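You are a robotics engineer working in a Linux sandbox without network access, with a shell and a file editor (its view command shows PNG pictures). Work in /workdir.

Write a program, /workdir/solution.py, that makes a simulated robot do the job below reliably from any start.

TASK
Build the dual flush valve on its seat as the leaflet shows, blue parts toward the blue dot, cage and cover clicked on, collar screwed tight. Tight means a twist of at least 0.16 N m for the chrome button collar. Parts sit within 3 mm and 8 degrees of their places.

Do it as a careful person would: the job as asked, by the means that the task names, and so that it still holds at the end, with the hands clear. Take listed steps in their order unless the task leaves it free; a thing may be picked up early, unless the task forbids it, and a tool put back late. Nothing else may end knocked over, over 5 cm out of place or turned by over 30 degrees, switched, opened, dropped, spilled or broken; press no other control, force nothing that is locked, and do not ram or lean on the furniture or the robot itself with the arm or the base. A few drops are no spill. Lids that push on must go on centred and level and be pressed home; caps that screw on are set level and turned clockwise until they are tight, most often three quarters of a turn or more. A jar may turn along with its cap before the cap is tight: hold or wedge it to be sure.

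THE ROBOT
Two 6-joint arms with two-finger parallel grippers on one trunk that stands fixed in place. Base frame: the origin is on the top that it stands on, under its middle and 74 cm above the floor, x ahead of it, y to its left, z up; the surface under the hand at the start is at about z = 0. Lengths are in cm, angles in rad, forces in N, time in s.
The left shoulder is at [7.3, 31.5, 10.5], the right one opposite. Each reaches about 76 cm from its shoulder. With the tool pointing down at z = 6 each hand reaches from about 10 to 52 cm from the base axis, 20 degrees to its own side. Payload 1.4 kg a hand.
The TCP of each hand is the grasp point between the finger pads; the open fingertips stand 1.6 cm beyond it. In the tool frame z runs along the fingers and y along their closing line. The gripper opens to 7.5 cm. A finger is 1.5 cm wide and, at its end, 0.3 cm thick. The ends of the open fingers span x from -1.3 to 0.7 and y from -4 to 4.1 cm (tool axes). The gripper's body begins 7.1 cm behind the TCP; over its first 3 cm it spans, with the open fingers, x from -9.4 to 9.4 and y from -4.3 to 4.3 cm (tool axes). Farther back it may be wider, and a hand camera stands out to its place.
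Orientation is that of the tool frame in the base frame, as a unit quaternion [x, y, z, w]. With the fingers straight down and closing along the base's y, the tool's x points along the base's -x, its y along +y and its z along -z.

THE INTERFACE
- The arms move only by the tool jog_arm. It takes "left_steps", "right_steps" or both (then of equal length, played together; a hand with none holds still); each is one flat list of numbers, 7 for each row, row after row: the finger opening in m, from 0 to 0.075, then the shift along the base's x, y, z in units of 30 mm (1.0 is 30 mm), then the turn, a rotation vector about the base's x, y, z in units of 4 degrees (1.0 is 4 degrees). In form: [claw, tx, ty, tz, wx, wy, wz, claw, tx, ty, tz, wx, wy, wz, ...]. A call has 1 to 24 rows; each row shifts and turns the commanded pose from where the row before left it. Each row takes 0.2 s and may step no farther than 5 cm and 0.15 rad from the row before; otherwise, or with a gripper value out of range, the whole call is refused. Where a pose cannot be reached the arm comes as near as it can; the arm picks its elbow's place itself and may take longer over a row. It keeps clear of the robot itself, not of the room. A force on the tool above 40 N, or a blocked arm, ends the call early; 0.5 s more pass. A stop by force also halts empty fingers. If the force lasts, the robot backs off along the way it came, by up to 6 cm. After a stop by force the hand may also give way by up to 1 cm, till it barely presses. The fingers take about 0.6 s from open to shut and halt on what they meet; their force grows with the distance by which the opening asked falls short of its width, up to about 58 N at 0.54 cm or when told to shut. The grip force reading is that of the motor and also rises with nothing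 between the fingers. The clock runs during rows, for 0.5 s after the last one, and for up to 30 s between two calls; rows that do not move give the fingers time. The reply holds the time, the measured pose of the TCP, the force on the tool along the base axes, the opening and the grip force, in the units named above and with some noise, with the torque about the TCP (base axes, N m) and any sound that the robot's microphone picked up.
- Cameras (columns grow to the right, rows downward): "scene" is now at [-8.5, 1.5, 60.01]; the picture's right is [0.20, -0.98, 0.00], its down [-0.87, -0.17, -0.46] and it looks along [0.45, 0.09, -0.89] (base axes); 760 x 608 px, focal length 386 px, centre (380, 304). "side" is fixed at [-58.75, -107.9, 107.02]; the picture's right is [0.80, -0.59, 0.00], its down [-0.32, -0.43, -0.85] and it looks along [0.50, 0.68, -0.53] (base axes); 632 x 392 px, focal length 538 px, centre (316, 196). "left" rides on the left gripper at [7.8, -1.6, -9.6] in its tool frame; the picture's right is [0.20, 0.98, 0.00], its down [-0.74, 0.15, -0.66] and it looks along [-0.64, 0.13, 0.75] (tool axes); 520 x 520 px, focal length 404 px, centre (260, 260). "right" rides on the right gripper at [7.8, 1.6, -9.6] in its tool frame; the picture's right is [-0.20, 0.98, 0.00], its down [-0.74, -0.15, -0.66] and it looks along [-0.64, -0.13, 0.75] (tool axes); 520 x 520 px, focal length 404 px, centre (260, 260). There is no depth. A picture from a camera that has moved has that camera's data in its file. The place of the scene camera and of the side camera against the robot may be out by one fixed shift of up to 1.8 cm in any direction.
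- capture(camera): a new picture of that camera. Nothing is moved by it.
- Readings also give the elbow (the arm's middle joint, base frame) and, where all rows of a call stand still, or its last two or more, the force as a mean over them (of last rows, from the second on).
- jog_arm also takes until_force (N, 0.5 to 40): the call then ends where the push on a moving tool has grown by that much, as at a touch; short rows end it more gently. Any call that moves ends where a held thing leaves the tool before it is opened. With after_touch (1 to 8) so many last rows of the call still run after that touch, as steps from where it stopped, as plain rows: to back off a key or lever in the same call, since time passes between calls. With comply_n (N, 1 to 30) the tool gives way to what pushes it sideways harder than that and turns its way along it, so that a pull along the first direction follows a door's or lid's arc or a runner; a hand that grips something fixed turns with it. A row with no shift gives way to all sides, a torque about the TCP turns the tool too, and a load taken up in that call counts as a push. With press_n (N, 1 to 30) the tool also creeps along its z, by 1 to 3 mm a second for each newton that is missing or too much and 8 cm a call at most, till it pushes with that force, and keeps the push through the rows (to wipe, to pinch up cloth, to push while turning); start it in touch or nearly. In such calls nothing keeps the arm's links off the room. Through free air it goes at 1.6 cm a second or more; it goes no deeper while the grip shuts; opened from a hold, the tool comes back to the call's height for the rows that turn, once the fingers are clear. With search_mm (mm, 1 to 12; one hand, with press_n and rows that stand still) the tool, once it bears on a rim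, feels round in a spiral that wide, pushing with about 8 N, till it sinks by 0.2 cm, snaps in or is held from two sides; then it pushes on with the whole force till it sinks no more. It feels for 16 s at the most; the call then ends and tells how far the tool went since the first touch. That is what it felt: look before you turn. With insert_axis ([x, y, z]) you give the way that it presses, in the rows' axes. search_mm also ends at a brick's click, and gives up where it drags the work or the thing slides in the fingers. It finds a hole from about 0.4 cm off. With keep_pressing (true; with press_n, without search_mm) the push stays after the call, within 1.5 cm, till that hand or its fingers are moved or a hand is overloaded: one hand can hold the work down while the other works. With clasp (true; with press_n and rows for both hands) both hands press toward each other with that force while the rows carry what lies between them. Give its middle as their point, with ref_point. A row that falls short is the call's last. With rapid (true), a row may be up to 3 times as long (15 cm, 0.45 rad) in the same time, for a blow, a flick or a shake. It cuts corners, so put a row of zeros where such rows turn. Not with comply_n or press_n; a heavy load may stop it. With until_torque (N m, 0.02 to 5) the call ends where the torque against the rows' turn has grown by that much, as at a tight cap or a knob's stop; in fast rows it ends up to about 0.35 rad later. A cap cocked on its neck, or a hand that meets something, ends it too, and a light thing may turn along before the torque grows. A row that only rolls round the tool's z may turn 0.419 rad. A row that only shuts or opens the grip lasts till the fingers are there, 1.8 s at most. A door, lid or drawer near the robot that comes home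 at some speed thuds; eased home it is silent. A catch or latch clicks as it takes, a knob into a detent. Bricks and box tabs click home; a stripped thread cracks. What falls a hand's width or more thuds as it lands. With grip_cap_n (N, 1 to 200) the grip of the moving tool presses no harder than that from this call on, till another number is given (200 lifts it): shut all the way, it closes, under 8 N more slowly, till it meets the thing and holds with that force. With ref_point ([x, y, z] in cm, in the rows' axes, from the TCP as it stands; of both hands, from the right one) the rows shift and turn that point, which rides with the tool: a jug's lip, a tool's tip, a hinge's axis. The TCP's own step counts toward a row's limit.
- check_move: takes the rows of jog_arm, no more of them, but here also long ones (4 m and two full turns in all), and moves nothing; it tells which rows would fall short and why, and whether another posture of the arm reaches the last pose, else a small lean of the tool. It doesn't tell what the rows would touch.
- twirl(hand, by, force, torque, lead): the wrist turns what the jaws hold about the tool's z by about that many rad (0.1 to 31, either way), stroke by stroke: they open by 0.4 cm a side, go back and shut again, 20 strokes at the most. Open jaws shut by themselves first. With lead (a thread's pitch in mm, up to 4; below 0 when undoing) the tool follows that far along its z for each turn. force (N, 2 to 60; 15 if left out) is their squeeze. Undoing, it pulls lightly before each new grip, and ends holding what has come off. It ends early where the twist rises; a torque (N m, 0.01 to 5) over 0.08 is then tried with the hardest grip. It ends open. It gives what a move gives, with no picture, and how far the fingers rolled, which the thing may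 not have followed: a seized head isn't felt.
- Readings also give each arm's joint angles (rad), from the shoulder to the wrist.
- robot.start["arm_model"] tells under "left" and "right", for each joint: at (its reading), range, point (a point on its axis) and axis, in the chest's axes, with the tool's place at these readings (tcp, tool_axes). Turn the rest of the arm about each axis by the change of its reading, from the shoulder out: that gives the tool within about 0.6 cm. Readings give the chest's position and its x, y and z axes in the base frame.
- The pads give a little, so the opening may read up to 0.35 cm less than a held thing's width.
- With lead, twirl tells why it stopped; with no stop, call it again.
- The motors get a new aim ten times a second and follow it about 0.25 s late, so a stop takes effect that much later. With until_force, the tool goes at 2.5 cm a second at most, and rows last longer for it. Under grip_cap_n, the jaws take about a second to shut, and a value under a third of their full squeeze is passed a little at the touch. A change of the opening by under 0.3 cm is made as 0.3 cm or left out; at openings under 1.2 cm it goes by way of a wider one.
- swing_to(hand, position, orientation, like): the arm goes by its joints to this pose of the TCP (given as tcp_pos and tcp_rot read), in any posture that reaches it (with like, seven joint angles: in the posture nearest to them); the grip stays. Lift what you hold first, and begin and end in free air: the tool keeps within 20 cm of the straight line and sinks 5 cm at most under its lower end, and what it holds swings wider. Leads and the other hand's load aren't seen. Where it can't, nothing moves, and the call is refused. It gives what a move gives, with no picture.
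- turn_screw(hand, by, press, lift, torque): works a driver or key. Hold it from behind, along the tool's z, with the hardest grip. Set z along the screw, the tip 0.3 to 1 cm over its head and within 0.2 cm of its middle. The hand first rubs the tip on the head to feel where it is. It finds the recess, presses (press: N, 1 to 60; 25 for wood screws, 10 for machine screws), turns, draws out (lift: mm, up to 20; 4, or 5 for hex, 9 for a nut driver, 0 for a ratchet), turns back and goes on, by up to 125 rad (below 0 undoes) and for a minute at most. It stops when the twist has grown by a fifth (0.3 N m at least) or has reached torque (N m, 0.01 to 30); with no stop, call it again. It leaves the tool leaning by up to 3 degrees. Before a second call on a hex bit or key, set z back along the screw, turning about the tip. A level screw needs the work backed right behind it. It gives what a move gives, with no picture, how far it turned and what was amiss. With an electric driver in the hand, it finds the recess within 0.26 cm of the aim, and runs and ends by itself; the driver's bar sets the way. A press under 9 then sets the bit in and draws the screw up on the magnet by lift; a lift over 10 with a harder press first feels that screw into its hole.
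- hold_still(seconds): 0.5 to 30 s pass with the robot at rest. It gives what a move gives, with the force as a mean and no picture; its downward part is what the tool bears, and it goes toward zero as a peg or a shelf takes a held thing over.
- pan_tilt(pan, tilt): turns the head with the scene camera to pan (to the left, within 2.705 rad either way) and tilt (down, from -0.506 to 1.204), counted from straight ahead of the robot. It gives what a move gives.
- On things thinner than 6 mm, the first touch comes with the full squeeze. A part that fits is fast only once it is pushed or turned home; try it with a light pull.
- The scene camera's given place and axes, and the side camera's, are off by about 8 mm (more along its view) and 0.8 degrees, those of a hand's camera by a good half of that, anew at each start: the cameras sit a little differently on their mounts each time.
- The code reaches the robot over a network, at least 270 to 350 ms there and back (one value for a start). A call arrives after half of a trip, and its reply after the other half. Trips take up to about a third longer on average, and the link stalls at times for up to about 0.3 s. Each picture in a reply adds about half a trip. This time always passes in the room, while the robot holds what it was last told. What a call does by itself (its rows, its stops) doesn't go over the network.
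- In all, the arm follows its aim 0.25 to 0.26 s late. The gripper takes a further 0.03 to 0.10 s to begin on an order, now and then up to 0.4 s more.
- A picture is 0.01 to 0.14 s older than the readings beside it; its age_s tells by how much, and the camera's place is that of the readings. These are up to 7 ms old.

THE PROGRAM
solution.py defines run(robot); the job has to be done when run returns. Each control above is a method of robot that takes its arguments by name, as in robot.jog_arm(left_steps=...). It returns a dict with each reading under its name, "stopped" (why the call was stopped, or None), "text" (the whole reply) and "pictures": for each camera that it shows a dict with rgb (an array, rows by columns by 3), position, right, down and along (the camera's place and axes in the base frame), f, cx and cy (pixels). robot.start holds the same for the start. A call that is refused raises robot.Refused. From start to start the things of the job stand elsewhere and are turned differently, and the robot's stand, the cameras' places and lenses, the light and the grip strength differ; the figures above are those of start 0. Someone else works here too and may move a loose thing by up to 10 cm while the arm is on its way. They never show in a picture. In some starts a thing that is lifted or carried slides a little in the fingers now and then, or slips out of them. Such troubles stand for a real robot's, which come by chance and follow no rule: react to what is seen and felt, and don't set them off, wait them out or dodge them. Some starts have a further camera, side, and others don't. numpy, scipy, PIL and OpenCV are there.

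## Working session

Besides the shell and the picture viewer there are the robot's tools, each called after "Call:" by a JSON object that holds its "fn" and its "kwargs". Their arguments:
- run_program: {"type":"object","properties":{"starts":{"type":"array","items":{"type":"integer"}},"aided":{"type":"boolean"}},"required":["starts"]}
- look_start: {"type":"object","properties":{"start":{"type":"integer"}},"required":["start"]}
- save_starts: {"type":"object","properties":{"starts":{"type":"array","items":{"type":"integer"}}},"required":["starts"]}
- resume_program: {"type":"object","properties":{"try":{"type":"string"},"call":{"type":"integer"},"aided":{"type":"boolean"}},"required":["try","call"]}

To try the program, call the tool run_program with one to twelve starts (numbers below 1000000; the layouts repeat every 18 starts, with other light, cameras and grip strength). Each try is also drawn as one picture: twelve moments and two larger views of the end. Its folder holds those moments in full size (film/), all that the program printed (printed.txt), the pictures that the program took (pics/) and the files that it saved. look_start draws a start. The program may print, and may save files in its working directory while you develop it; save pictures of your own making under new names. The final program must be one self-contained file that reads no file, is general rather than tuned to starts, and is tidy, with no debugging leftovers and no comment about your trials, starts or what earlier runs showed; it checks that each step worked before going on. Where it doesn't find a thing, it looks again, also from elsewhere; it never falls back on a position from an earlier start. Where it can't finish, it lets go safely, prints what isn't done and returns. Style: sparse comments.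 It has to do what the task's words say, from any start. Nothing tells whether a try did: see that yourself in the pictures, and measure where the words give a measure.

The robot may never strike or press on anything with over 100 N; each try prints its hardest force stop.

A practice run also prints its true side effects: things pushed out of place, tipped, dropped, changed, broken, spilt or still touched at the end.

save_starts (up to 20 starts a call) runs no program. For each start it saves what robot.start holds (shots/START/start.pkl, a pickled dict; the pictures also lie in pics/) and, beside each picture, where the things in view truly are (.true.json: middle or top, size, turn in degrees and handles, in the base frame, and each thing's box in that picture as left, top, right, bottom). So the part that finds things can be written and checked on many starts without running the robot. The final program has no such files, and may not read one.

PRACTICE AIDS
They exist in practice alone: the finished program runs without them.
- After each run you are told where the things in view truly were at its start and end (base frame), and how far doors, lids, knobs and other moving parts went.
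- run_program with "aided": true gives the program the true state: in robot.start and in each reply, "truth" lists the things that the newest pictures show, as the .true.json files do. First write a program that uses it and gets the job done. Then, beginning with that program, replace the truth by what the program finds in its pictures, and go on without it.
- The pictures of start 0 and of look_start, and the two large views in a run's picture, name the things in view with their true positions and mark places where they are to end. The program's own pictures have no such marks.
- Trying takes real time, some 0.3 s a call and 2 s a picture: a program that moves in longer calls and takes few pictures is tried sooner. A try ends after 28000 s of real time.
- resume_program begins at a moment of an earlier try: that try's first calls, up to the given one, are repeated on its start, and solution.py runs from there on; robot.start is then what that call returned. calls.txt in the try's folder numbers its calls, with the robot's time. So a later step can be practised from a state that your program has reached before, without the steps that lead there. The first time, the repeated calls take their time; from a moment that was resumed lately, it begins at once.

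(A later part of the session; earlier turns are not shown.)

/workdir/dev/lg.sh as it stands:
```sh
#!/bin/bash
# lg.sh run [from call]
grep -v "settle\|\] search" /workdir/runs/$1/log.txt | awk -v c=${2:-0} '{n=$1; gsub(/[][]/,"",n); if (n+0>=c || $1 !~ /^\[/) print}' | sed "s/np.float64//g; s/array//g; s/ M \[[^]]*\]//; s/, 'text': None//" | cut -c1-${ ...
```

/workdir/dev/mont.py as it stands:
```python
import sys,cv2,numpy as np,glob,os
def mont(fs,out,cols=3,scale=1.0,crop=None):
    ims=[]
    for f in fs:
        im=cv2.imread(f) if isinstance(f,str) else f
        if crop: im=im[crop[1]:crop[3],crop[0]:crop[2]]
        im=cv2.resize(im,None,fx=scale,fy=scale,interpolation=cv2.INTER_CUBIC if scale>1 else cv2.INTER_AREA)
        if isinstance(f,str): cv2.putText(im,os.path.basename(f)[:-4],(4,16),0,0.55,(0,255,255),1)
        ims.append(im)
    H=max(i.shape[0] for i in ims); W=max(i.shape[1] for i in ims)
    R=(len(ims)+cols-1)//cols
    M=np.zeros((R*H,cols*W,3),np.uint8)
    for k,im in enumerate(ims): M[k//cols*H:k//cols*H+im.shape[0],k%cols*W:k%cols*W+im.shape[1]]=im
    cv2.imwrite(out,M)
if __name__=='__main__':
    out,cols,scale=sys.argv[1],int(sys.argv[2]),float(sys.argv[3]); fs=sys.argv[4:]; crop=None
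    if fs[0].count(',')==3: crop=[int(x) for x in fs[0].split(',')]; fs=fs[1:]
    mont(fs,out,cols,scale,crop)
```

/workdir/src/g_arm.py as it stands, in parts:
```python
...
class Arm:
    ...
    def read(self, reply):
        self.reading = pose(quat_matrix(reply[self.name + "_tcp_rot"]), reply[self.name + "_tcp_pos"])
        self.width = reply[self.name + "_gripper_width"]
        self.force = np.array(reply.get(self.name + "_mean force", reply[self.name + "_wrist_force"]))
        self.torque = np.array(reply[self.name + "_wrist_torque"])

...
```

```bash
cd /workdir && c=$(grep "===== blue button" runs/042_start20/log.txt | head -1 | tr -d '[' | cut -d']' -f1); dev/lg.sh 042_start20 $c 200 | head -70; echo; dev/lg.sh 042_start21 470 200 | head -90
```

```text
[454] placed collar own 0.53/239 base 0.74/164
[454]   result collar [-0.1 0.0 0.0mm 0.1 0.4 -0.0deg]
[454] ===== blue button 785s
[454] plan blue button right cost 0.9+1.6 tilt 30 tcp z 3.15 at [25.68 11.2   0.  ]  []
[456] inspect blue button score 0.72 edges 0.88 84 moved [-0.8 1.6 1.1mm -0.1 -0.1 0.1deg] z 0.12
[459]   reach {} [0.2 -0.5 0.9mm 0.0 0.0 -0.1deg] F [-0.2 -0.2  1. ] w 4.23
[460]   gripped {}  F [-0.58 -0.85  0.77] w 1.91
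[466] held blue button own 0.43/61 0.75/29 base 0.73/162 0.56/57 grip [-0.6 -0.1 1.3mm 0.3 0.6 -0.1deg] local [2.2 -3.1 1.3mm 0.4 -0.0 -0.1deg]
[466]   hover blue button [-1.7 4.6 8.3mm -0.6 0.6 0.1deg]
[472] held blue button own 0.47/66 0.74/30 base 0.75/169 0.59/57 grip [-0.1 -0.0 0.1mm 0.2 0.1 -0.4deg] local [1.1 -1.7 1.4mm 0.6 -0.0 0.3deg]
[472]   hover blue button [1.2 -1.4 -0.8mm -0.7 0.1 0.0deg]
[476] held blue button own 0.47/64 0.75/29 base 0.75/170 0.57/57 grip [-0.0 -0.1 0.0mm 0.1 -0.1 0.0deg] local [1.1 -1.7 1.4mm 0.5 -0.0 0.3deg]
[476]   hover blue button [0.5 -0.3 0.4mm -0.0 -0.2 -0.2deg]
[477]   sink {'rows': 8, 'gone': 1.33} [-0.1 0.4 -13.3mm 0.6 -0.6 -0.1deg] F [2.01 2.49 3.05] w 1.88
[478]   sink {'rows': 4, 'gone': 0.85} [0.7 0.2 -8.5mm 0.4 -2.0 -0.6deg] F [-1.96 -1.04  6.71] w 1.88
[478]   sunk {'height': -0.25, 'release': 0.0}  F [-1.96 -1.04  6.71] w 1.88
[483] placed blue button own 0.61/63 0.62/26 base 0.80/107 0.56/57
[483]   result blue button [-0.1 -0.2 0.5mm 0.6 -1.2 -0.6deg]
[483] ===== green button 831s
[483] plan green button right cost 0.6+7.9 tilt -10 tcp z 2.55 at [49.32 -8.44  0.  ]  [(([ 21., -49.]), (1.0))]
[486] inspect green button score 0.73 edges 0.80 76 moved [3.5 -2.5 2.7mm -0.4 -0.4 1.0deg] z 0.27
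[489]   reach {} [-2.4 2.3 -0.6mm -0.1 0.4 0.2deg] F [ 1.5 -0.5  1.4] w 4.18
[491]   reach {} [-2.3 0.7 -2.5mm -0.0 0.7 0.0deg] F [ 0.8 -0.7  0.4] w 4.18
[493]   reach {} [-2.7 0.4 -2.7mm -0.0 0.6 0.2deg] F [2.7 0.4 1.6] w 4.18
[494]   gripped {}  F [-1.99 -0.88  0.07] w 1.94
[498] held green button own 0.56/92 base  grip [3.3 0.1 0.0mm -0.1 -0.5 -1.1deg] local [0.0 0.0 0.0mm 0.0 0.0 0.0deg]
[501]   sink {'rows': 9, 'gone': 0.67} [-0.1 0.0 -6.7mm 0.0 0.0 0.0deg] F [-0.07  0.29  2.61] w 1.94
[501]   set down {} [-0.1 1.9 6.0mm 0.3 0.0 -0.1deg] F [-0.07  0.29  2.61] w 1.94
[504] plan green button right cost 1.2+1.6 tilt 25 tcp z 3.16 at [ 20.74 -49.04   0.  ]  []
[506] inspect green button score 0.66 edges 0.78 103 moved [-1.0 0.5 4.3mm -0.3 0.2 -0.3deg] z 0.43
[509]   reach {} [0.0 0.9 -1.0mm 0.0 0.2 0.2deg] F [-1.  -0.7  2.1] w 6.32
[510]   gripped {}  F [-0.22 -0.07  0.4 ] w 4.03
[516] held green button own 0.74/88 0.55/11 base 0.54/72 0.59/77 grip [0.4 -0.2 0.5mm 0.1 1.1 -0.6deg] local [0.4 -0.9 0.6mm 0.5 0.1 -0.0deg]
[516]   hover green button [-0.2 4.0 0.1mm -1.0 -0.7 0.3deg]
[521] held green button own 0.74/88 0.44/12 base 0.52/82 0.58/77 grip [0.0 0.0 -0.1mm -0.1 -0.2 0.0deg] local [0.6 -1.2 0.8mm 0.5 0.0 -0.3deg]
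[521]   hover green button [-0.7 -0.5 -2.1mm -0.0 0.5 0.2deg]
[522]   sink {'rows': 3, 'gone': 0.81} [-0.2 0.7 -8.1mm -0.1 0.1 0.0deg] F [3.31 1.95 2.24] w 4.03
[525] held green button own 0.75/87 0.53/12 base 0.54/76 0.58/77 grip [-0.1 -0.0 0.1mm -0.0 -0.0 0.1deg] local [0.5 -0.6 0.6mm 0.4 0.1 -0.2deg]
[525]   hover green button [0.9 0.1 23.6mm 0.4 -0.1 0.3deg]
[528] held green button own 0.74/86 0.56/14 base 0.53/76 0.58/78 grip [0.1 0.0 -0.1mm 0.1 0.0 0.1deg] local [0.5 -1.0 0.9mm 0.4 0.1 -0.3deg]
[528]   hover green button [-0.1 0.8 22.7mm 0.3 0.0 -0.0deg]
[531] held green button own 0.75/87 0.54/17 base 0.48/82 0.57/78 grip [-0.0 -0.0 0.0mm 0.0 -0.0 0.1deg] local [1.7 -2.2 0.8mm 0.6 0.1 -0.4deg]
[531]   hover green button [-0.2 -0.8 21.0mm 0.2 0.3 -0.3deg]
[532]   sink {'rows': 8, 'gone': 0.96} [-1.4 -1.7 -9.6mm 0.1 -0.2 -0.1deg] F [2.98 2.15 3.39] w 4.03
[533]    REPLY stopped in row 4 (right hand): it sank and bears again, or is held from two sides; the commanded pose is now the measured one ['the right tool went since the first touch: [0.07, 0.23, -
[533]   sink {'rows': 4, 'gone': 0.65} [0.2 4.1 -6.5mm 2.7 -2.7 0.6deg] F [0.95 0.53 6.08] w 4.03
[533]   sunk {'height': 0.49, 'release': 0.0}  F [0.95 0.53 6.08] w 4.03
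[538] placed green button own 0.61/57 0.68/22 base 0.57/78
[538]   result green button [-1.2 1.0 0.2mm -4.5 -2.9 0.9deg]
[540] placed blue button own 0.83/67 0.55/20 base 0.58/78
[540]   result blue button [-0.2 0.4 -0.1mm 0.4 1.5 1.1deg]
[544] end 897s

[471] inspect blue button score 0.87 edges 0.88 89 moved [0.0 3.3 2.1mm 0.4 -0.2 0.1deg] z 0.22
[474]   reach {} [1.4 1.9 3.3mm 0.5 -0.5 -0.0deg] F [-0.5  0.8  1.3] w 4.24
[476]   reach {} [1.1 2.6 3.9mm 0.8 -0.3 0.2deg] F [-0.4  1.3 -0.5] w 4.24
[478]   reach {} [0.4 1.1 4.6mm 0.5 -0.3 0.0deg] F [-1.6 -0.6  0.8] w 4.24
[479]   gripped {}  F [-0.75 -0.5   0.09] w 1.9
[485] held blue button own 0.60/69 0.78/39 base 0.72/141 0.56/46 grip [1.5 -0.2 0.2mm 0.3 -1.7 0.0deg] local [2.6 -2.0 1.6mm 0.5 -0.4 -0.4deg]
[485]   hover blue button [-4.2 5.3 10.9mm -0.6 -2.1 0.6deg]
[490] held blue button own 0.63/75 0.73/37 base 0.76/153 0.60/46 grip [0.1 0.1 0.1mm -0.2 0.5 0.1deg] local [1.2 -0.9 1.4mm 0.3 -0.4 -0.1deg]
[490]   hover blue button [1.6 -0.6 -0.1mm 0.1 0.5 -0.1deg]
[493] held blue button own 0.63/75 0.76/37 base 0.76/152 0.61/46 grip [0.0 0.0 0.1mm -0.2 0.4 -0.0deg] local [1.3 -0.7 1.3mm 0.3 -0.3 -0.2deg]
[493]   hover blue button [-0.2 -0.4 -0.3mm 0.2 0.1 0.0deg]
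[494]   sink {'rows': 8, 'gone': 1.9} [0.9 0.4 -19.0mm 0.6 -0.5 0.0deg] F [2.51 2.63 3.02] w 1.9
[495]   sink {'rows': 2, 'gone': 1.92} [0.6 0.4 -19.2mm 0.8 -0.8 0.1deg] F [1.89 1.76 4.68] w 1.9
[495]   sunk {'height': -0.05, 'release': 0.0}  F [1.89 1.76 4.68] w 1.9
[500] placed blue button own 0.64/76 0.73/31 base 0.78/103 0.59/46
[500]   result blue button [0.3 -2.1 0.1mm 4.5 -0.1 0.4deg]
[500] ===== green button 805s
[500] plan green button right cost 1.3+1.6 tilt 25 tcp z 3.16 at [ 20.34 -15.11   0.  ]  []
[502] inspect green button score 0.82 edges 0.83 108 moved [-1.4 0.5 0.4mm 0.1 0.3 1.8deg] z 0.04
[505]   reach {} [-0.2 -0.5 0.2mm 0.1 0.0 0.1deg] F [ 1.  -0.1  1.3] w 6.29
[506]   gripped {}  F [ 0.17 -0.18  0.96] w 4.03
[511] held green button own 0.73/92 0.64/21 base 0.56/47 0.68/72 grip [1.3 0.0 0.7mm -0.1 1.7 0.3deg] local [2.0 -1.5 -0.2mm 0.8 0.0 0.0deg]
[511]   hover green button [-0.8 6.6 -0.7mm -1.9 0.4 -0.2deg]
[514] held green button own 0.74/93 0.68/21 base 0.54/64 0.67/72 grip [0.1 0.0 -0.1mm -0.0 0.0 0.0deg] local [1.8 -0.9 0.6mm 0.7 -0.1 0.0deg]
[514]   hover green button [-0.1 -0.6 -1.5mm -0.0 0.7 0.2deg]
[515]   sink {'rows': 4, 'gone': 1.1} [0.0 0.6 -11.0mm 0.2 0.0 -0.1deg] F [3.26 1.27 2.4 ] w 4.03
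[518] held green button own 0.74/91 0.73/18 base 0.59/62 0.67/72 grip [0.0 0.0 -0.1mm -0.1 0.0 -0.1deg] local [1.8 -0.8 0.1mm 0.9 0.0 0.2deg]
[518]   hover green button [0.3 -0.4 19.9mm 0.4 0.3 0.3deg]
[519]   sink {'rows': 8, 'gone': 0.77} [2.9 2.9 -7.6mm 0.5 -0.7 -0.1deg] F [1.85 0.02 3.66] w 4.03
[520]   sink {'rows': 4, 'gone': 0.67} [-0.5 0.1 -6.7mm 0.9 -0.8 -1.5deg] F [ 0.08 -0.78  7.25] w 4.03
[520]   sunk {'height': 0.56, 'release': 0.0}  F [ 0.08 -0.78  7.25] w 4.03
[524] held green button own 0.66/96 0.52/22 base 0.39/20 0.66/73 grip [4.2 0.3 -3.8mm 0.4 17.7 0.8deg] local [2.1 -2.4 1.6mm 1.3 0.4 0.2deg]
[524]   hover green button [6.8 6.7 2.8mm -16.0 -2.1 -2.7deg]
[529] held green button own 0.51/92 0.56/27 base 0.36/11 0.66/73 grip [-0.1 -0.1 0.1mm 0.2 -0.2 0.2deg] local [2.4 -2.4 1.0mm 1.4 0.3 0.2deg]
[529]   hover green button [-0.2 0.8 0.5mm 0.3 0.3 -0.5deg]
[530]   sink {'rows': 4, 'gone': 1.02} [-0.6 0.3 -10.2mm 0.1 -0.1 0.0deg] F [ 3.23 -0.03  1.94] w 4.03
[533] held green button own 0.53/88 0.65/26 base 0.33/13 0.65/73 grip [-0.2 -0.1 0.3mm 0.3 -0.0 0.2deg] local [2.2 -1.8 0.0mm 1.0 0.3 -0.1deg]
[533]   hover green button [-0.9 0.7 21.5mm 0.8 0.1 -0.4deg]
[536] held green button own 0.53/89 0.59/26 base 0.35/11 0.66/73 grip [-0.3 0.0 0.4mm 0.0 -0.1 0.2deg] local [3.1 -2.3 -0.2mm 0.8 0.1 -0.6deg]
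[536]   hover green button [-0.6 1.0 21.9mm 1.3 0.6 -0.1deg]
[539] held green button own 0.52/89 0.59/27 base 0.49/13 0.66/73 grip [0.2 0.1 -0.3mm -0.1 0.1 -0.1deg] local [3.1 -3.2 0.2mm 1.0 0.1 -0.3deg]
[539]   hover green button [0.7 0.7 21.5mm 0.9 0.5 -0.3deg]
[541]   sink {'rows': 9, 'gone': 1.02} [-1.8 -0.1 -10.2mm 0.7 -0.7 0.1deg] F [2.79 0.66 3.48] w 4.03
[542]    REPLY stopped in row 4 (right hand): it sank and bears again, or is held from two sides; the commanded pose is now the measured one ['the right tool went since the first touch: [0.01, -0.11, 
[542]   sink {'rows': 4, 'gone': 0.95} [-0.1 0.3 -9.5mm 1.1 -1.0 0.3deg] F [ 1.61 -0.22  5.1 ] w 4.03
[542]   sunk {'height': 0.18, 'release': 0.0}  F [ 1.61 -0.22  5.1 ] w 4.03
[547] placed green button own 0.14/52 0.28/22 base 0.65/73
[547]   result green button [1.5 -0.0 0.2mm -3.8 2.9 0.9deg]
[547] TROUBLE the green button is not on the valve
[560] TROUBLE no grasp brings the green button to its place
[562] TROUBLE no grasp brings the green button to its place
[564] TROUBLE no grasp brings the green button to its place
[566] TROUBLE no grasp brings the green button to its place
[568] TROUBLE no grasp brings the green button to its place
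[570] TROUBLE no grasp brings the green button to its place
[572] TROUBLE no grasp brings the green button to its place
[574] end 894s
```

```bash
cd /workdir && grep "=====" runs/042_start2[0-6]/log.txt | awk -F/ '{print $2,$3}' | sed 's/log.txt://' | awk '{printf "%s ", $0; if (NR%4==0) print ""}'; echo; tail -30 runs/042_start20/printed.txt
```

```text
042_start20 [47] ===== washer 112s 042_start20 [96] ===== lift tube 170s 042_start20 [120] ===== cage 192s 042_start20 [196] ===== blue float 296s 
042_start20 [218] ===== green float 338s 042_start20 [249] ===== cover 396s 042_start20 [280] ===== blue push rod 443s 042_start20 [306] ===== green push rod 478s 
042_start20 [332] ===== collar 511s 042_start20 [454] ===== blue button 785s 042_start20 [483] ===== green button 831s 042_start21 [43] ===== washer 107s 
042_start21 [86] ===== lift tube 164s 042_start21 [109] ===== cage 187s 042_start21 [190] ===== blue float 289s 042_start21 [228] ===== green float 338s 
042_start21 [256] ===== cover 375s 042_start21 [293] ===== blue push rod 429s 042_start21 [323] ===== green push rod 471s 042_start21 [344] ===== collar 496s 
042_start21 [469] ===== blue button 768s 042_start21 [500] ===== green button 805s 042_start22 [42] ===== washer 99s 042_start22 [79] ===== lift tube 147s 
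042_start22 [99] ===== cage 166s 042_start22 [156] ===== blue float 244s 042_start24 [44] ===== washer 104s 042_start24 [69] ===== lift tube 135s 
042_start24 [92] ===== cage 162s 042_start24 [155] ===== blue float 238s 042_start24 [186] ===== green float 288s 042_start24 [218] ===== cover 342s 
042_start24 [249] ===== blue push rod 377s 042_start25 [46] ===== washer 111s 042_start25 [74] ===== lift tube 146s 042_start25 [108] ===== cage 184s 
042_start25 [175] ===== blue float 263s 042_start25 [203] ===== green float 299s 042_start25 [234] ===== cover 354s 042_start25 [270] ===== blue push rod 412s 
042_start25 [301] ===== green push rod 451s 042_start25 [328] ===== collar 499s 042_start25 [457] ===== blue button 775s 042_start25 [487] ===== green button 816s 
042_start25 [742] ===== blue button 1182s 042_start26 [57] ===== washer 122s 042_start26 [83] ===== lift tube 151s 042_start26 [104] ===== cage 173s 

Trying again: the jaws did not close on the washer
The valve is built.
```

```bash
cd /workdir && for r in 042_start20 042_start21 042_start25 040_start19 033_start0; do echo == $r; grep "result.*rod" runs/$r/log.txt | cut -c1-100; done; dev/lg.sh 042_start25 457 170 | grep -v "reach\|inspect" | head -100
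```

```text
== 042_start20
[306]   result blue push rod [0.0 -0.0 -0.2mm 0.9 0.4 0.0deg]
[332]   result green push rod [0.5 0.4 -0.2mm 1.0 0.7 0.0deg]
== 042_start21
[323]   result blue push rod [0.0 -0.1 -0.1mm 0.2 0.4 -0.0deg]
[344]   result green push rod [0.6 -0.1 -0.4mm 0.2 0.1 0.0deg]
== 042_start25
[301]   result blue push rod [-0.3 -0.7 -0.1mm -0.0 0.6 -0.0deg]
[328]   result green push rod [0.1 -0.5 -0.1mm 0.6 0.7 0.0deg]
== 040_start19
[332]   result blue push rod [0.1 -0.2 -0.7mm -0.6 0.5 -0.0deg]
[371]   result green push rod [0.1 0.1 -0.4mm -0.2 0.4 -0.0deg]
== 033_start0
[457] placed collar own 0.58/247 base 0.52/78
[457]   result collar [0.2 -0.7 0.5mm 0.7 0.4 0.0deg]
[457] ===== blue button 775s
[457] plan blue button left cost 0.7+1.4 tilt 25 tcp z 3.16 at [13.98  5.57  0.  ]  []
[464]   gripped {}  F [0.33 0.16 0.92] w 1.92
[473] held blue button own 0.46/71 0.71/39 base 0.57/140 0.55/59 grip [0.5 -0.0 -0.0mm -0.2 0.3 -0.1deg] local [-0.2 1.7 0.9mm -0.5 -1.0 -0.1deg]
[473]   hover blue button [1.4 -2.5 10.5mm 1.2 0.9 0.5deg]
[480] held blue button own 0.51/73 0.71/39 base 0.57/163 0.53/59 grip [-0.1 0.1 0.4mm -0.4 0.3 -0.3deg] local [0.2 1.0 1.4mm -0.5 -0.8 -0.3deg]
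[480]   hover blue button [-0.4 0.4 -1.1mm 0.2 -0.0 0.6deg]
[481]   sink {'rows': 7, 'gone': 1.74} [0.7 -1.9 -17.4mm -0.6 -0.6 0.1deg] F [ 2.61 -3.51  2.7 ] w 1.92
[482]   sink {'rows': 2, 'gone': 1.81} [0.9 -1.9 -18.1mm -0.8 -0.8 0.0deg] F [ 1.91 -2.43  4.66] w 1.92
[482]   sunk {'height': -0.03, 'release': 0.0}  F [ 1.91 -2.43  4.66] w 1.92
[487] placed blue button own 0.68/69 0.70/43 base 0.57/108 0.55/59
[487]   result blue button [-0.8 -1.5 0.8mm 2.8 0.0 -0.0deg]
[487] ===== green button 816s
[495]   gripped {}  F [-0.45 -0.28  1.08] w 3.93
[497]    REPLY stopped in row 13 (right hand): the held thing left the tool; the commanded pose is now the measured one ['stopped in row 13 (right hand): the held thing l
[497] TROUBLE the right arm stopped short (the green button slipped out)
[503] plan green button right cost 0.2+7.8 tilt 5 tcp z 2.57 at [ 16.39 -14.06   0.  ]  [(([19., -7.]), (1.0))]
[513]   gripped {}  F [ 0.66 -0.08  0.52] w 1.92
[516] held green button own 0.74/92 base  grip [0.4 0.3 0.9mm -0.6 0.1 -0.7deg] local [0.0 0.0 0.0mm 0.0 0.0 0.0deg]
[519]   sink {'rows': 9, 'gone': 1.35} [0.9 0.4 -13.5mm 0.0 0.0 -0.1deg] F [-0.05  0.01  1.32] w 1.92
[519]   set down {} [-0.4 -1.8 0.7mm -0.7 0.4 -0.0deg] F [-0.05  0.01  1.32] w 1.92
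[522] plan green button left cost 1.2+1.6 tilt 25 tcp z 3.16 at [19.44 -7.57  0.  ]  []
[531]   gripped {}  F [-0.57  0.51  1.01] w 4.0
[537] held green button own 0.71/94 0.58/28 base 0.36/27 0.54/78 grip [0.0 -0.1 0.4mm 0.9 -0.2 0.9deg] local [1.8 2.8 0.9mm -0.6 0.1 0.2deg]
[537]   hover green button [1.9 2.6 -0.5mm -0.1 -0.1 -1.1deg]
[541] held green button own 0.72/94 0.64/25 base 0.26/29 0.56/78 grip [-0.0 0.0 0.0mm 0.3 0.1 0.2deg] local [0.8 1.1 1.2mm -0.6 -0.1 -0.1deg]
[541]   hover green button [0.8 2.1 -3.2mm 0.3 0.6 0.1deg]
[545] held green button own 0.73/94 0.58/25 base 0.29/20 0.53/78 grip [0.1 -0.0 -0.2mm 0.1 -0.2 0.1deg] local [0.7 1.4 1.6mm -0.6 -0.1 0.2deg]
[545]   hover green button [0.6 0.1 -1.1mm -0.1 0.0 -0.2deg]
[546]   sink {'rows': 4, 'gone': 1.23} [-0.8 -0.8 -12.3mm 0.1 0.2 -0.1deg] F [ 3.51 -2.44  2.85] w 4.0
[549] held green button own 0.63/94 0.63/28 base 0.30/37 0.55/78 grip [-0.5 0.0 0.7mm -0.3 0.1 -0.2deg] local [2.2 2.4 0.9mm -0.6 -0.1 0.1deg]
[549]   hover green button [1.7 -4.2 20.5mm -0.1 -0.4 0.3deg]
[552] held green button own 0.74/70 0.62/28 base 0.31/45 0.54/78 grip [0.4 -0.0 -0.4mm -0.0 0.3 -0.3deg] local [2.4 2.3 1.0mm -0.7 0.0 0.1deg]
[552]   hover green button [0.1 -1.3 20.9mm 0.2 -0.2 0.5deg]
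[555] held green button own 0.75/69 0.59/28 base 0.37/52 0.52/78 grip [0.1 -0.0 -0.1mm -0.1 -0.0 -0.1deg] local [2.5 2.5 0.9mm -0.8 -0.1 -0.1deg]
[555]   hover green button [-1.6 0.6 20.6mm 0.5 -0.1 0.7deg]
[557]   sink {'rows': 8, 'gone': 1.34} [2.2 -2.3 -13.3mm -0.3 -0.3 -0.0deg] F [ 1.81 -1.9   2.89] w 4.0
[558]   sink {'rows': 4, 'gone': 0.12} [-1.2 -1.6 -1.2mm -0.8 -0.0 0.6deg] F [-2.18  2.19  7.32] w 4.0
[558]   sunk {'height': 0.61, 'release': 0.0}  F [-2.18  2.19  7.32] w 4.0
[562] held green button own 0.70/94 0.50/24 base 0.54/78 grip [0.6 0.1 -0.9mm 0.2 0.5 0.5deg] local [1.1 2.6 2.3mm -0.3 0.0 0.2deg]
[562]   hover green button [8.3 -2.5 9.2mm -1.3 -1.2 0.5deg]
[566] held green button own 0.75/94 0.54/24 base 0.28/20 0.51/78 grip [-0.2 0.0 0.3mm -0.1 0.0 -0.0deg] local [0.5 1.7 2.0mm -0.5 -0.1 0.4deg]
[566]   hover green button [0.5 1.0 0.1mm 0.5 0.5 -0.0deg]
[567]   sink {'rows': 4, 'gone': 1.23} [0.1 -0.4 -12.3mm 0.2 0.2 -0.0deg] F [ 3.71 -2.53  2.69] w 4.0
[570] held green button own 0.71/94 0.61/27 base 0.38/31 0.51/78 grip [-0.5 0.0 0.7mm -0.4 0.2 -0.3deg] local [2.1 2.3 1.1mm -0.6 -0.1 0.0deg]
[570]   hover green button [0.7 -3.6 23.8mm 0.6 0.2 0.9deg]
[573] held green button own 0.73/72 0.62/26 base 0.35/46 0.50/78 grip [-0.0 0.0 0.1mm -0.3 0.1 -0.2deg] local [1.8 2.2 0.8mm -0.7 -0.3 -0.2deg]
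[573]   hover green button [1.7 -0.6 21.7mm 1.1 0.4 1.5deg]
[576] held green button own 0.73/68 0.56/25 base 0.33/52 0.51/78 grip [-0.4 0.1 0.5mm -0.3 -0.1 -0.3deg] local [0.8 0.6 0.1mm -0.7 -0.2 -0.3deg]
[576]   hover green button [-0.1 1.2 21.4mm 1.3 0.4 1.9deg]
[578]   sink {'rows': 9, 'gone': 0.34} [0.8 -4.0 -3.3mm -1.0 -0.7 -0.0deg] F [ 2.18 -1.9   4.23] w 4.0
[579]   sink {'rows': 4, 'gone': 0.47} [2.3 1.4 -4.7mm -6.4 -2.1 -0.8deg] F [-0.63 -2.14  6.93] w 4.0
[579]   sunk {'height': 1.33, 'release': 0.0}  F [-0.63 -2.14  6.93] w 4.0
[583] held green button own 0.48/94 0.43/26 base 0.29/36 0.53/78 grip [0.4 -0.0 -1.1mm 0.3 -0.6 0.5deg] local [2.0 2.3 0.9mm -0.4 -0.2 -0.2deg]
[583]   hover green button [-3.7 20.6 10.7mm -7.3 -2.3 0.2deg]
[588] held green button own 0.73/94 0.58/25 base 0.37/30 0.56/78 grip [0.0 -0.1 0.1mm 0.4 -0.5 0.1deg] local [0.2 1.4 1.7mm -0.7 -0.3 -0.1deg]
[588]   hover green button [1.6 1.7 -2.2mm 0.1 0.3 -0.4deg]
[591] held green button own 0.75/94 0.62/25 base 0.31/24 0.57/78 grip [0.0 -0.0 -0.1mm 0.1 0.0 0.1deg] local [0.4 1.6 1.6mm -0.6 -0.3 -0.1deg]
[591]   hover green button [0.1 0.2 -2.5mm 0.2 0.3 -0.1deg]
[592]   sink {'rows': 3, 'gone': 0.73} [-0.3 -0.6 -7.3mm 0.2 0.2 -0.0deg] F [ 3.58 -2.46  2.25] w 4.0
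[595] held green button own 0.74/80 0.57/28 base 0.31/44 0.57/78 grip [-0.1 0.0 0.3mm -0.2 0.3 -0.2deg] local [2.1 2.5 1.0mm -0.7 -0.3 0.0deg]
[595]   hover green button [0.9 -2.0 21.3mm 0.6 -0.1 0.2deg]
[598] held green button own 0.75/69 0.58/28 base 0.30/48 0.56/78 grip [-0.2 0.0 0.3mm -0.2 -0.0 -0.3deg] local [2.6 2.5 0.9mm -0.7 0.0 0.1deg]
[598]   hover green button [-0.4 -0.4 20.8mm 0.7 -0.3 0.3deg]
[599]   sink {'rows': 8, 'gone': 1.35} [1.5 -0.7 -13.5mm -0.7 -0.9 0.0deg] F [ 2.87 -2.87  3.15] w 4.0
[600]   sink {'rows': 4, 'gone': 1.39} [1.4 -0.6 -13.9mm -1.1 -1.2 -0.0deg] F [ 1.68 -2.    4.58] w 4.0
[601]   sink {'rows': 4, 'gone': 0.15} [0.1 -0.3 -1.5mm -1.2 0.1 0.2deg] F [-1.92  1.76  7.06] w 4.0
[601]   sunk {'height': 0.54, 'release': 0.0}  F [-1.92  1.76  7.06] w 4.0
[603] TROUBLE the green button does not go into its place
[607] held green button own 0.83/93 base  grip [0.5 -0.0 -0.9mm -0.2 1.1 0.3deg] local [0.0 0.0 0.0mm 0.0 0.0 0.0deg]
[610]   sink {'rows': 9, 'gone': 1.13} [2.9 1.0 -11.3mm 0.3 -0.7 0.0deg] F [-0.16 -0.23  2.66] w 4.0
[610]   set down {} [2.7 2.5 2.3mm 0.1 -0.1 0.2deg] F [-0.16 -0.23  2.66] w 4.0
[614] plan green button left cost 1.2+1.6 tilt 25 tcp z 3.16 at [35.25 39.66  0.  ]  []
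[620]   gripped {}  F [-0.74  0.4   0.19] w 4.02
[626] held green button own 0.67/93 0.51/27 base 0.29/38 0.51/79 grip [0.1 0.1 0.9mm -0.2 -0.2 0.4deg] local [0.5 0.9 0.7mm -0.8 -0.2 -0.2deg]
[626]   hover green button [0.9 6.6 0.1mm 0.3 -0.5 0.2deg]
[630] held green button own 0.67/93 0.53/25 base 0.38/22 0.53/79 grip [0.3 0.0 -0.4mm 0.3 -0.1 0.3deg] local [0.5 1.6 1.6mm -0.6 -0.2 0.1deg]
[630]   hover green button [-0.1 0.4 0.2mm -0.2 0.4 -0.7deg]
[631]   sink {'rows': 4, 'gone': 1.33} [0.1 -0.5 -13.3mm 0.2 0.4 -0.1deg] F [ 4.03 -2.72  2.56] w 4.02
[634] held green button own 0.68/69 0.56/28 base 0.35/47 0.53/79 grip [-0.4 0.1 0.6mm -0.5 0.3 -0.3deg] local [1.7 2.3 0.7mm -0.7 -0.3 -0.1deg]
[634]   hover green button [2.0 -2.1 19.2mm 0.1 0.4 0.1deg]
[637] held green button own 0.69/69 0.57/28 base 0.34/50 0.52/79 grip [-0.1 0.0 0.2mm -0.1 -0.1 -0.2deg] local [0.9 1.3 0.6mm -0.7 -0.3 -0.2deg]
[637]   hover green button [1.8 -1.5 19.5mm 0.1 0.2 0.5deg]
[640] held green button own 0.68/69 0.59/26 base 0.35/50 0.53/79 grip [0.0 -0.0 -0.1mm -0.1 0.0 -0.1deg] local [0.7 0.9 0.8mm -0.7 -0.1 -0.2deg]
[640]   hover green button [0.2 -0.4 21.4mm -0.0 -0.1 0.4deg]
[641]   sink {'rows': 9, 'gone': 1.02} [-0.2 0.1 -10.2mm -0.7 -0.8 0.1deg] F [ 2.96 -2.25  3.4 ] w 4.02
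[642]   sink {'rows': 4, 'gone': 0.56} [2.2 -2.7 -5.5mm -2.8 -1.4 -0.1deg] F [-0.66  1.02  6.89] w 4.02
[642]   sunk {'height': 0.56, 'release': 0.0}  F [-0.66  1.02  6.89] w 4.02
[646] held green button own 0.60/93 0.45/28 base 0.37/7 0.55/79 grip [0.6 -0.1 -1.0mm 0.7 -0.7 0.5deg] local [2.0 2.9 1.8mm -0.5 -0.0 0.2deg]
[646]   hover green button [7.0 0.6 3.8mm -4.9 -2.5 -0.8deg]
[650] held green button own 0.68/93 0.62/26 base 0.37/33 0.56/79 grip [-0.5 0.0 0.7mm -0.0 0.0 0.0deg] local [0.2 1.4 1.3mm -0.7 -0.2 -0.1deg]
[650]   hover green button [2.5 0.9 -5.1mm 0.8 0.3 0.6deg]
[654] held green button own 0.67/93 0.52/28 base 0.28/25 0.56/79 grip [0.3 0.0 -0.4mm 0.1 -0.2 0.1deg] local [0.5 1.8 1.8mm -0.6 -0.1 0.2deg]
[654]   hover green button [-0.7 0.4 -1.2mm -0.2 -0.0 -0.7deg]
[655]   sink {'rows': 4, 'gone': 1.26} [0.7 -1.4 -12.6mm 0.2 0.2 0.0deg] F [ 3.74 -2.33  2.39] w 4.02
[658] held green button own 0.71/69 0.62/29 base 0.30/45 0.54/79 grip [-0.3 -0.0 0.5mm -0.4 0.4 -0.4deg] local [1.8 2.5 1.0mm -0.8 -0.2 -0.0deg]
[658]   hover green button [0.4 -4.0 19.3mm 0.1 -0.2 0.3deg]
[661] held green button own 0.68/69 0.58/28 base 0.34/51 0.52/79 grip [-0.1 0.0 0.1mm -0.1 -0.1 -0.2deg] local [1.9 2.3 0.7mm -0.7 -0.2 0.0deg]
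```

```bash
cd /workdir && cat dev/cat.py; python3 dev/cat.py 042_start21 547; ls runs/042_start21 | grep -v "^o0"; python3 - <<'E'
import json,glob
print(open('/workdir/runs/042_start21/printed.txt').read()[-600:])
E
```

```text
import sys,glob,cv2,numpy as np
run=sys.argv[1]; ims=[]
for c in sys.argv[2:]:
    for f in sorted(glob.glob(f'/workdir/runs/{run}/o{int(c):04d}_*.jpg')): ims.append(cv2.imread(f))
tiles=[]
for im in ims: tiles+=[im[:,k:k+780] for k in range(0,im.shape[1],780)]
while len(tiles)%2: tiles.append(np.zeros_like(tiles[0]))
cv2.imwrite('/workdir/v/a.jpg',np.vstack([np.hstack(tiles[k:k+2]) for k in range(0,len(tiles),2)]),[cv2.IMWRITE_JPEG_QUALITY,85])
calls.txt
film
film.png
jogs.pkl
log.txt
pics
printed.txt
solution.py
start.pkl
states.pkl
t where it was seen
Trying again: no clear way for the right arm
Trying again: the green button is not on the valve
Trying again: no grasp brings the green button to its place
Trying again: no grasp brings the green button to its place
Trying again: no grasp brings the green button to its place
Trying again: no grasp brings the green button to its place
Trying again: no grasp brings the green button to its place
Trying again: no grasp brings the green button to its place
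Trying again: no grasp brings the green button to its place
Stopped: gave up on the green button. Not fitted: green button.
```

View /workdir/v/a.jpg

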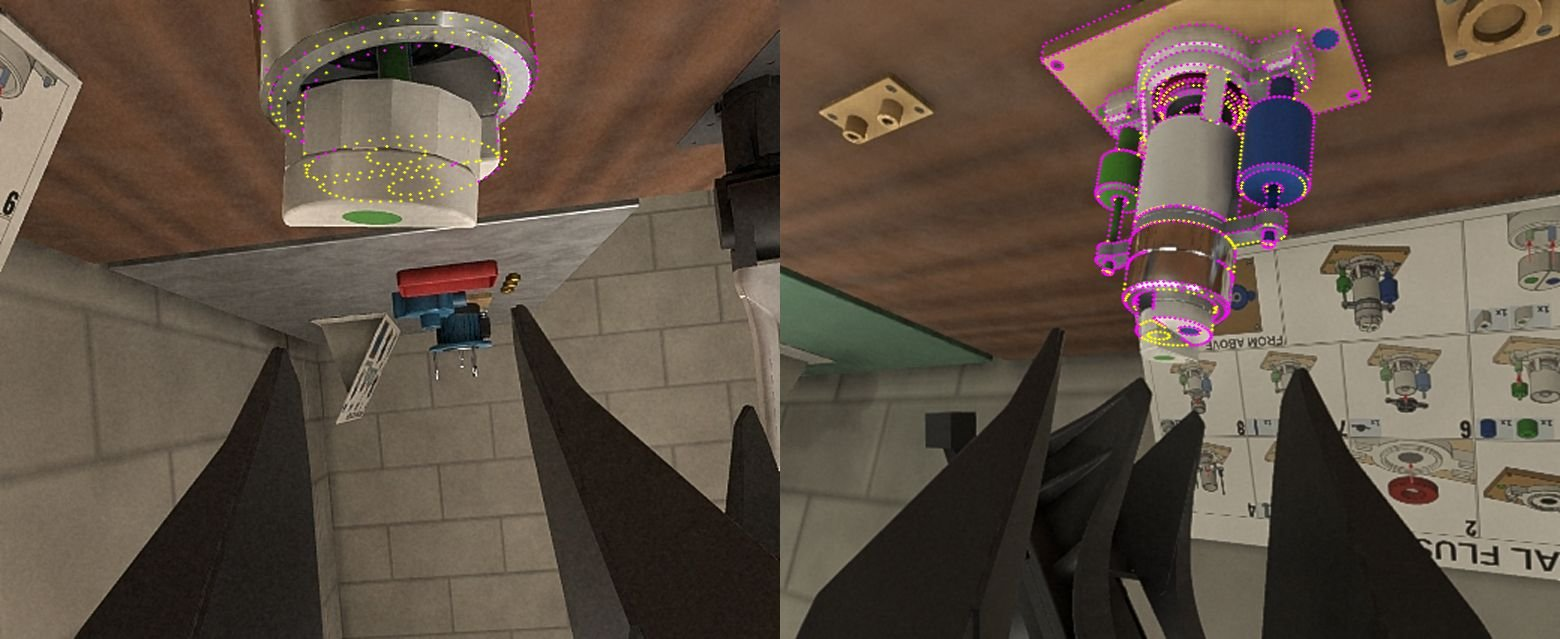

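```bash
cd /workdir && cat dev/lib.py; head -5 runs/042_start22/calls.txt; ls runs/042_start22/pics | head -8; dev/lg.sh 042_start22 156 200 | head -30; grep "settle" runs/042_start22/log.txt | tail -12 | cut -c1-220
```

```text
import pickle,glob,json,time,sys,os
os.environ['OPENBLAS_NUM_THREADS']='1'
for f in sorted(glob.glob('/workdir/src/*.py')): exec(compile(open(f).read(),f,'exec'))
exec(open('/workdir/dev/models.py').read())
from mont import mont
np.set_printoptions(precision=2,suppress=True,linewidth=170)
def draw(view,found,scale=2,box=None,col=None):
    pts=np.vstack([e.view.project(move(e.body.T,e.local)) for e in found if e.view is view]+[np.zeros((0,2))])
    if box is None:
        lo=np.maximum(pts.min(0)-15,0).astype(int); hi=np.minimum(pts.max(0)+15,view.size).astype(int)
    else: lo,hi=np.array(box[:2]),np.array(box[2:])
    im=cv2.resize(view.rgb[lo[1]:hi[1],lo[0]:hi[0],::-1],None,fx=scale,fy=scale,interpolation=cv2.INTER_CUBIC)
    for e in found:
        if e.view is not view or not len(e.local): continue
        px=e.view.project(move(e.body.T,e.local))
        ok=(e.score*np.exp(-0.5*(e.misses()/1.0)**2)).max(1)>0.25 if hasattr(e,'score') else np.ones(len(px),bool)
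        for p,o in zip(px,ok):
            q=((p-lo+0.5)*scale-0.5)*16; cv2.circle(im,(int(q[0]),int(q[1])),20,(255,0,255) if o else (0,255,255),-1,cv2.LINE_AA,4)
    return im
def aim(v,b,bodies,reach=45,step=1.5):
    e=Edges(v,b,bodies)
    if len(e.local)<10: return 0
    d,sc=e.best_shift(reach,step)
    c=move(b.T,b.shape.middle); v.T=pose(turn_onto(v.rays(v.project(c)+d),unit(c-v.T[:3,3]))@v.T[:3,:3],v.T[:3,3])
    return sc
def ba(make,p,items,fixed=(),reaches=(8,6,4,3,2.5,2),extra=(),sp=0.3):
    """items: (view, body, ties, other bodies); views are free"""
    keys=[k for k in p if k not in fixed]; p0=dict(p); n=len(keys)
    for reach in reaches:
        sh=make(p); sh2=[make({**p,k:p[k]+1e-5}) for k in keys]
        data=[]
        for v,b,ties,others in items:
            b.shape=sh; e=Edges(v,b,[b]+others)
            if len(e.local)<10: continue
            e.search(reach); eye=move(inv(b.T),v.T[:3,3]); base=sh.edges(eye)[0]
            D=[]
            for s2 in sh2:
                q=s2.edges(eye)[0]
                D.append((q[e.index]-base[e.index])/1e-5 if q.shape==base.shape else np.zeros_like(e.local))
            data.append((e,np.stack(D,-1),ties))
        for blur in np.maximum(reach*np.array([0.6,0.45,0.33,0.25,0.25]),0.6):
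            S=np.eye(n)/sp**2; gs=np.array([(p[k]-p0[k])/sp**2 for k in keys]); back=[]
            for e,D,ties in data:
                miss,w=e.matched(blur); w=np.sqrt(w)/max(1,blur); Jb,Jv=e.slopes()
                Jp=np.einsum('ni,nik->nk',Jb[:,:3]@e.body.T[:3,:3],D)*w[:,None]; Jv=Jv*w[:,None]; r=-miss*w
                A=Jv.T@Jv; ga=Jv.T@r
                for t in ties:
                    er,sl=t.linear(); J=sl[id(e.view)]; A+=J.T@J; ga+=J.T@er
                B=Jv.T@Jp; Ai=np.linalg.inv(A)
                S+=Jp.T@Jp-B.T@Ai@B; gs+=Jp.T@r-B.T@Ai@ga; back.append((Ai,B,ga))
            dp=-np.linalg.solve(S,gs)
            for k,x in zip(keys,dp): p[k]+=x
            for (e,D,_),(Ai,B,ga) in zip(data,back):
                e.view.T=nudge(e.view.T,-Ai@(ga+B@dp)); e.local=e.local+D@dp
    sd=np.sqrt(np.diag(np.linalg.inv(S)))
    print(' '.join(f"{k}={p[k]:.3f}" + (f"(±{s:.2f})" if s>0.015 else '') for k,s in zip(keys,sd)))
    print('support',np.array([e.support()[0] for e,_,_ in data]))
    return [e for e,_,_ in data]

SH={'washer':ring(RED,1.1,2.4,1.0,0.1,0.1).done(),'tube':tube_shape(),'cage':cage_shape(),'blue float':ring(BLUE,.34,1.8,4.2,.2,.15).done(.25),'green float':ring(GREEN,.34,1.5,2.6,.2,.15).done(.25),'cover':cover_shape(),'collar':collar_shape(),'blue rod':rod_shape(BLUE),'green rod':rod_shape(GREEN),'blue button':button_shape(BLUE),'green button':button_shape(GREEN),'leaflet':leaflet_shape()}
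def short(n):
    w=n.split(); return w[0]+' '+w[-1] if w[0] in('blue','green') else w[-1]
def truth_pose(t):
    n=short(t['name']); R=rz(t['yaw']*DEG); c=np.array([0,0,t['size'][2]/2])
    if n=='cage' and t['tilt']>45: R=R@rz(PI)@rx(-95*DEG)
    if n=='leaflet': R=R@rz(PI/2)
    if 'button' in n: c[0]=1.05
    return pose(R,t['centre']-R@c)
def start_truth(k):
    out={}
    for f in glob.glob(f'/workdir/shots/{k}/pics/000_*.true.json'):
        t=json.load(open(f)); t=t if isinstance(t,list) else t['things']
        for x in t: out[short(x['name'])]=truth_pose(x)
    return out
DBG=False
def note(tag,**k): pass
1 5.7 s jog_arm
2 11.2 s jog_arm
3 12.6 s pan_tilt
4 12.8 s capture
5 14.9 s jog_arm
000_left.json
000_left.png
000_right.json
000_right.png
000_scene.json
000_scene.png
000_side.json
000_side.png
[156] placed cage own 0.61/210 0.70/257 base 0.82/54 0.74/234
[156]   result cage [-0.1 0.0 0.3mm -0.0 -0.1 -0.0deg]
[156] ===== blue float 244s
[156] plan blue float left cost 0.1+0.6 tilt 15 tcp z 4.01 at [36.36 40.69 -0.  ]  []
[158] inspect blue float score 0.71 edges 0.66 138 moved [-1.7 4.9 2.6mm 0.8 -0.1 0.0deg] z 0.26
[161]   reach {} [-0.5 -1.0 0.7mm -0.1 0.0 0.0deg] F [ 1.  -0.2  0.7] w 5.76
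[162]   gripped {}  F [-0.64 -0.22  0.36] w 3.42
[168] held blue float own 0.09/116 0.15/52 base 0.43/207 0.70/301 grip [0.5 -0.8 1.8mm 1.3 0.0 -0.3deg] local [0.4 -0.1 -0.7mm -0.1 0.1 -0.0deg]
[168]   hover blue float [9.8 -4.5 9.4mm -2.2 -1.7 -0.0deg]
[182] held blue float own 0.05/122 0.07/57 base 0.07/196 0.69/301 grip [-1.1 -1.7 3.2mm -0.3 1.1 0.1deg] local [-3.1 -3.4 -4.9mm -0.2 -0.8 0.3deg]
[182]   hover blue float [7.4 -3.0 1.0mm 0.1 -1.8 0.0deg]
[186]    REPLY None ['left hand out of reach, approached as far as the arm can: row 1 (row 1: joint 4 at its end (1 is at the shoulder); short by 2.0 cm and 0.035 rad)', 'heard: pop']
[186] TROUBLE the left arm stopped short (out of reach)
[186] TROUBLE the left arm cannot reach that far
[186] TROUBLE the left arm cannot reach that far
[186] TROUBLE the left arm cannot reach that far
[187]    REPLY stopped in row 1 (left hand): the held thing left the tool; the commanded pose is now the measured one ['stopped in row 1 (left hand): the held thing left the tool; the commanded pose i
[187] TROUBLE the right arm stopped short (stopped in row 1 (left hand): the held thing left the tool; the commanded pose is now the measured one)
[188] plan blue float left cost 0.7+0.6 tilt 25 tcp z 2.77 at [28.51 11.78 13.63]  []
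[190] inspect blue float score 0.38 edges 0.36 38 moved [37.0 -26.8 -134.7mm -0.2 1.8 -0.0deg] z 0.15
[190] plan blue float left cost 1.3+1.7 tilt -15 tcp z 3.98 at [32.21  9.11  0.15]  []
[192] inspect blue float score 0.09 edges 0.02 59 moved [-69.9 48.5 -1.3mm 0.1 0.2 -0.0deg] z 0.03
[192] TROUBLE the blue float is not where it was seen
[192] TROUBLE the left arm cannot reach that far
[192] TROUBLE the left arm cannot reach that far
[192] TROUBLE the left arm cannot reach that far
[203] plan blue float left cost 1.6+1.7 tilt -15 tcp z 3.98 at [32.1  12.74  0.  ]  []
[206] inspect blue float score 0.21 edges 0.22 68 moved [-61.0 16.3 0.5mm 0.0 0.0 0.0deg] z 0.05
[206] TROUBLE the blue float is not where it was seen
[209] held blue float own 0.00/145 base  grip [0.7 0.1 0.6mm 0.0 0.0 -0.0deg] local [0.0 0.0 0.0mm 0.0 0.0 0.0deg]
[172]   settle {'q': array([ -6.8, -11.3, -17.2, -19.5,  -2.4,  -8.2]), 'run_up': array([ 12., -12.,  28., -24.,  12.,  12.])} [8.4 -4.7 8.2mm -1.8 -2.2 -0.1deg] F [ 2.3 -0.2 14.1] M [ 0.04  0.08 -0.03] w 3.27
[173]   settle {'q': array([ -2.9,  -4.8, -14.2, -28.1,  -0.9,  -1.8]), 'run_up': array([ 12., -12.,  28., -24.,  12.,  12.])} [9.1 -6.6 5.9mm -1.8 -2.1 0.1deg] F [ 2.6 -1.7 15.5] M [0.09 0.09 0.01] w 3.27
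[174]   settle {'q': array([ -0.7, -13. ,  -5.6, -32.8,   0.7,  -3.6]), 'run_up': array([ 12., -12.,  28., -24.,  12.,  12.])} [8.3 -6.2 5.9mm -1.8 -2.4 -0.2deg] F [ 3.6 -0.3 16. ] M [ 0.05  0.07 -0.01] w 3.27
[175]   settle {'q': array([ -1.3,  -7.2,  -1.7, -37.7,   2.7,  -7.9]), 'run_up': array([ 12., -12.,  28., -24.,  12.,  12.])} [9.4 -6.2 3.4mm -1.6 -2.3 -0.3deg] F [ 3.3 -1.1 18.5] M [ 0.01  0.07 -0.03] w 3.33
[176]   settle {'q': array([ -1.8,  -0.4,   0.5, -36.8,   3.6,  -6.6]), 'run_up': array([ 12., -12.,  28., -24.,  12.,  12.])} [9.1 -5.6 0.9mm -1.2 -1.9 -0.2deg] F [ 4.  -1.6 18.6] M [0.06 0.04 0.01] w 3.36
[177]   settle {'q': array([  1.9,  -6.2,   7.8, -40.5,   5.6,  -8.6]), 'run_up': array([ 12., -12.,  28., -24.,  12.,  12.])} [8.2 -5.6 0.6mm -1.2 -2.1 -0.5deg] F [ 4.1 -1.5 20.7] M [ 0.01 -0.03 -0.06] w 3.36
[178]   settle {'q': array([ -3.3,  -7.2,  10.3, -41.9,  -0.5,  -3. ]), 'run_up': array([ 12., -12.,  28., -24.,  12.,  12.])} [7.9 -5.2 0.2mm -1.4 -1.7 0.0deg] F [ 6.4 -2.  21.5] M [ 0.   -0.05 -0.03] w 3.36
[179]   settle {'q': array([ -2.1,  -2.3,   4.9, -32.6,  -0.4,  -9.9]), 'run_up': array([ 12., -12.,  28., -24.,  12.,  12.])} [7.1 -4.7 0.1mm -1.1 -1.5 -0.4deg] F [ 5.1 -1.4 21.5] M [-0.05 -0.08 -0.01] w 3.36
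[180]   settle {'q': array([  7.7, -20.2,  25.7, -51.1,  14.3,   8.1]), 'run_up': array([ 12., -12.,  28., -24.,  12.,  12.])} [6.2 -4.5 -0.3mm -1.1 -2.4 0.2deg] F [ 4.8 -1.1 21.9] M [-0.03 -0.18  0.  ] w 3.36
[183]   settle {'q': array([  0.6,   1.8,   2.1, -26.1,  12.4, -10. ]), 'run_up': array([ 12., -12.,  28., -24.,  12.,  12.])} [7.5 -2.6 -0.3mm -0.3 -1.6 -0.4deg] F [ 6.5 -1.2 23.4] M [-0.03 -0.17 -0.08] w 3.42
[184]   settle {'q': array([  3.7,  -2.3,  13.5, -32.5,  17.9,  -3.4]), 'run_up': array([ 12., -12.,  28., -24.,  12.,  12.])} [6.6 -1.7 -2.2mm 0.0 -1.6 -0.2deg] F [ 5.6 -1.4 23.1] M [-0.05 -0.19 -0.02] w 3.45
[185]   settle {'q': array([  8.7,  26.3,  80.9, -35.2,  33.3,   8.4]), 'run_up': array([ 12., -12.,  28., -24.,  12.,  12.])} [-5.1 10.0 -27.7mm 4.1 2.1 0.3deg] F [10.6 -3.1  5.7] M [ 0.   -0.15  0.07] w 3.3
```

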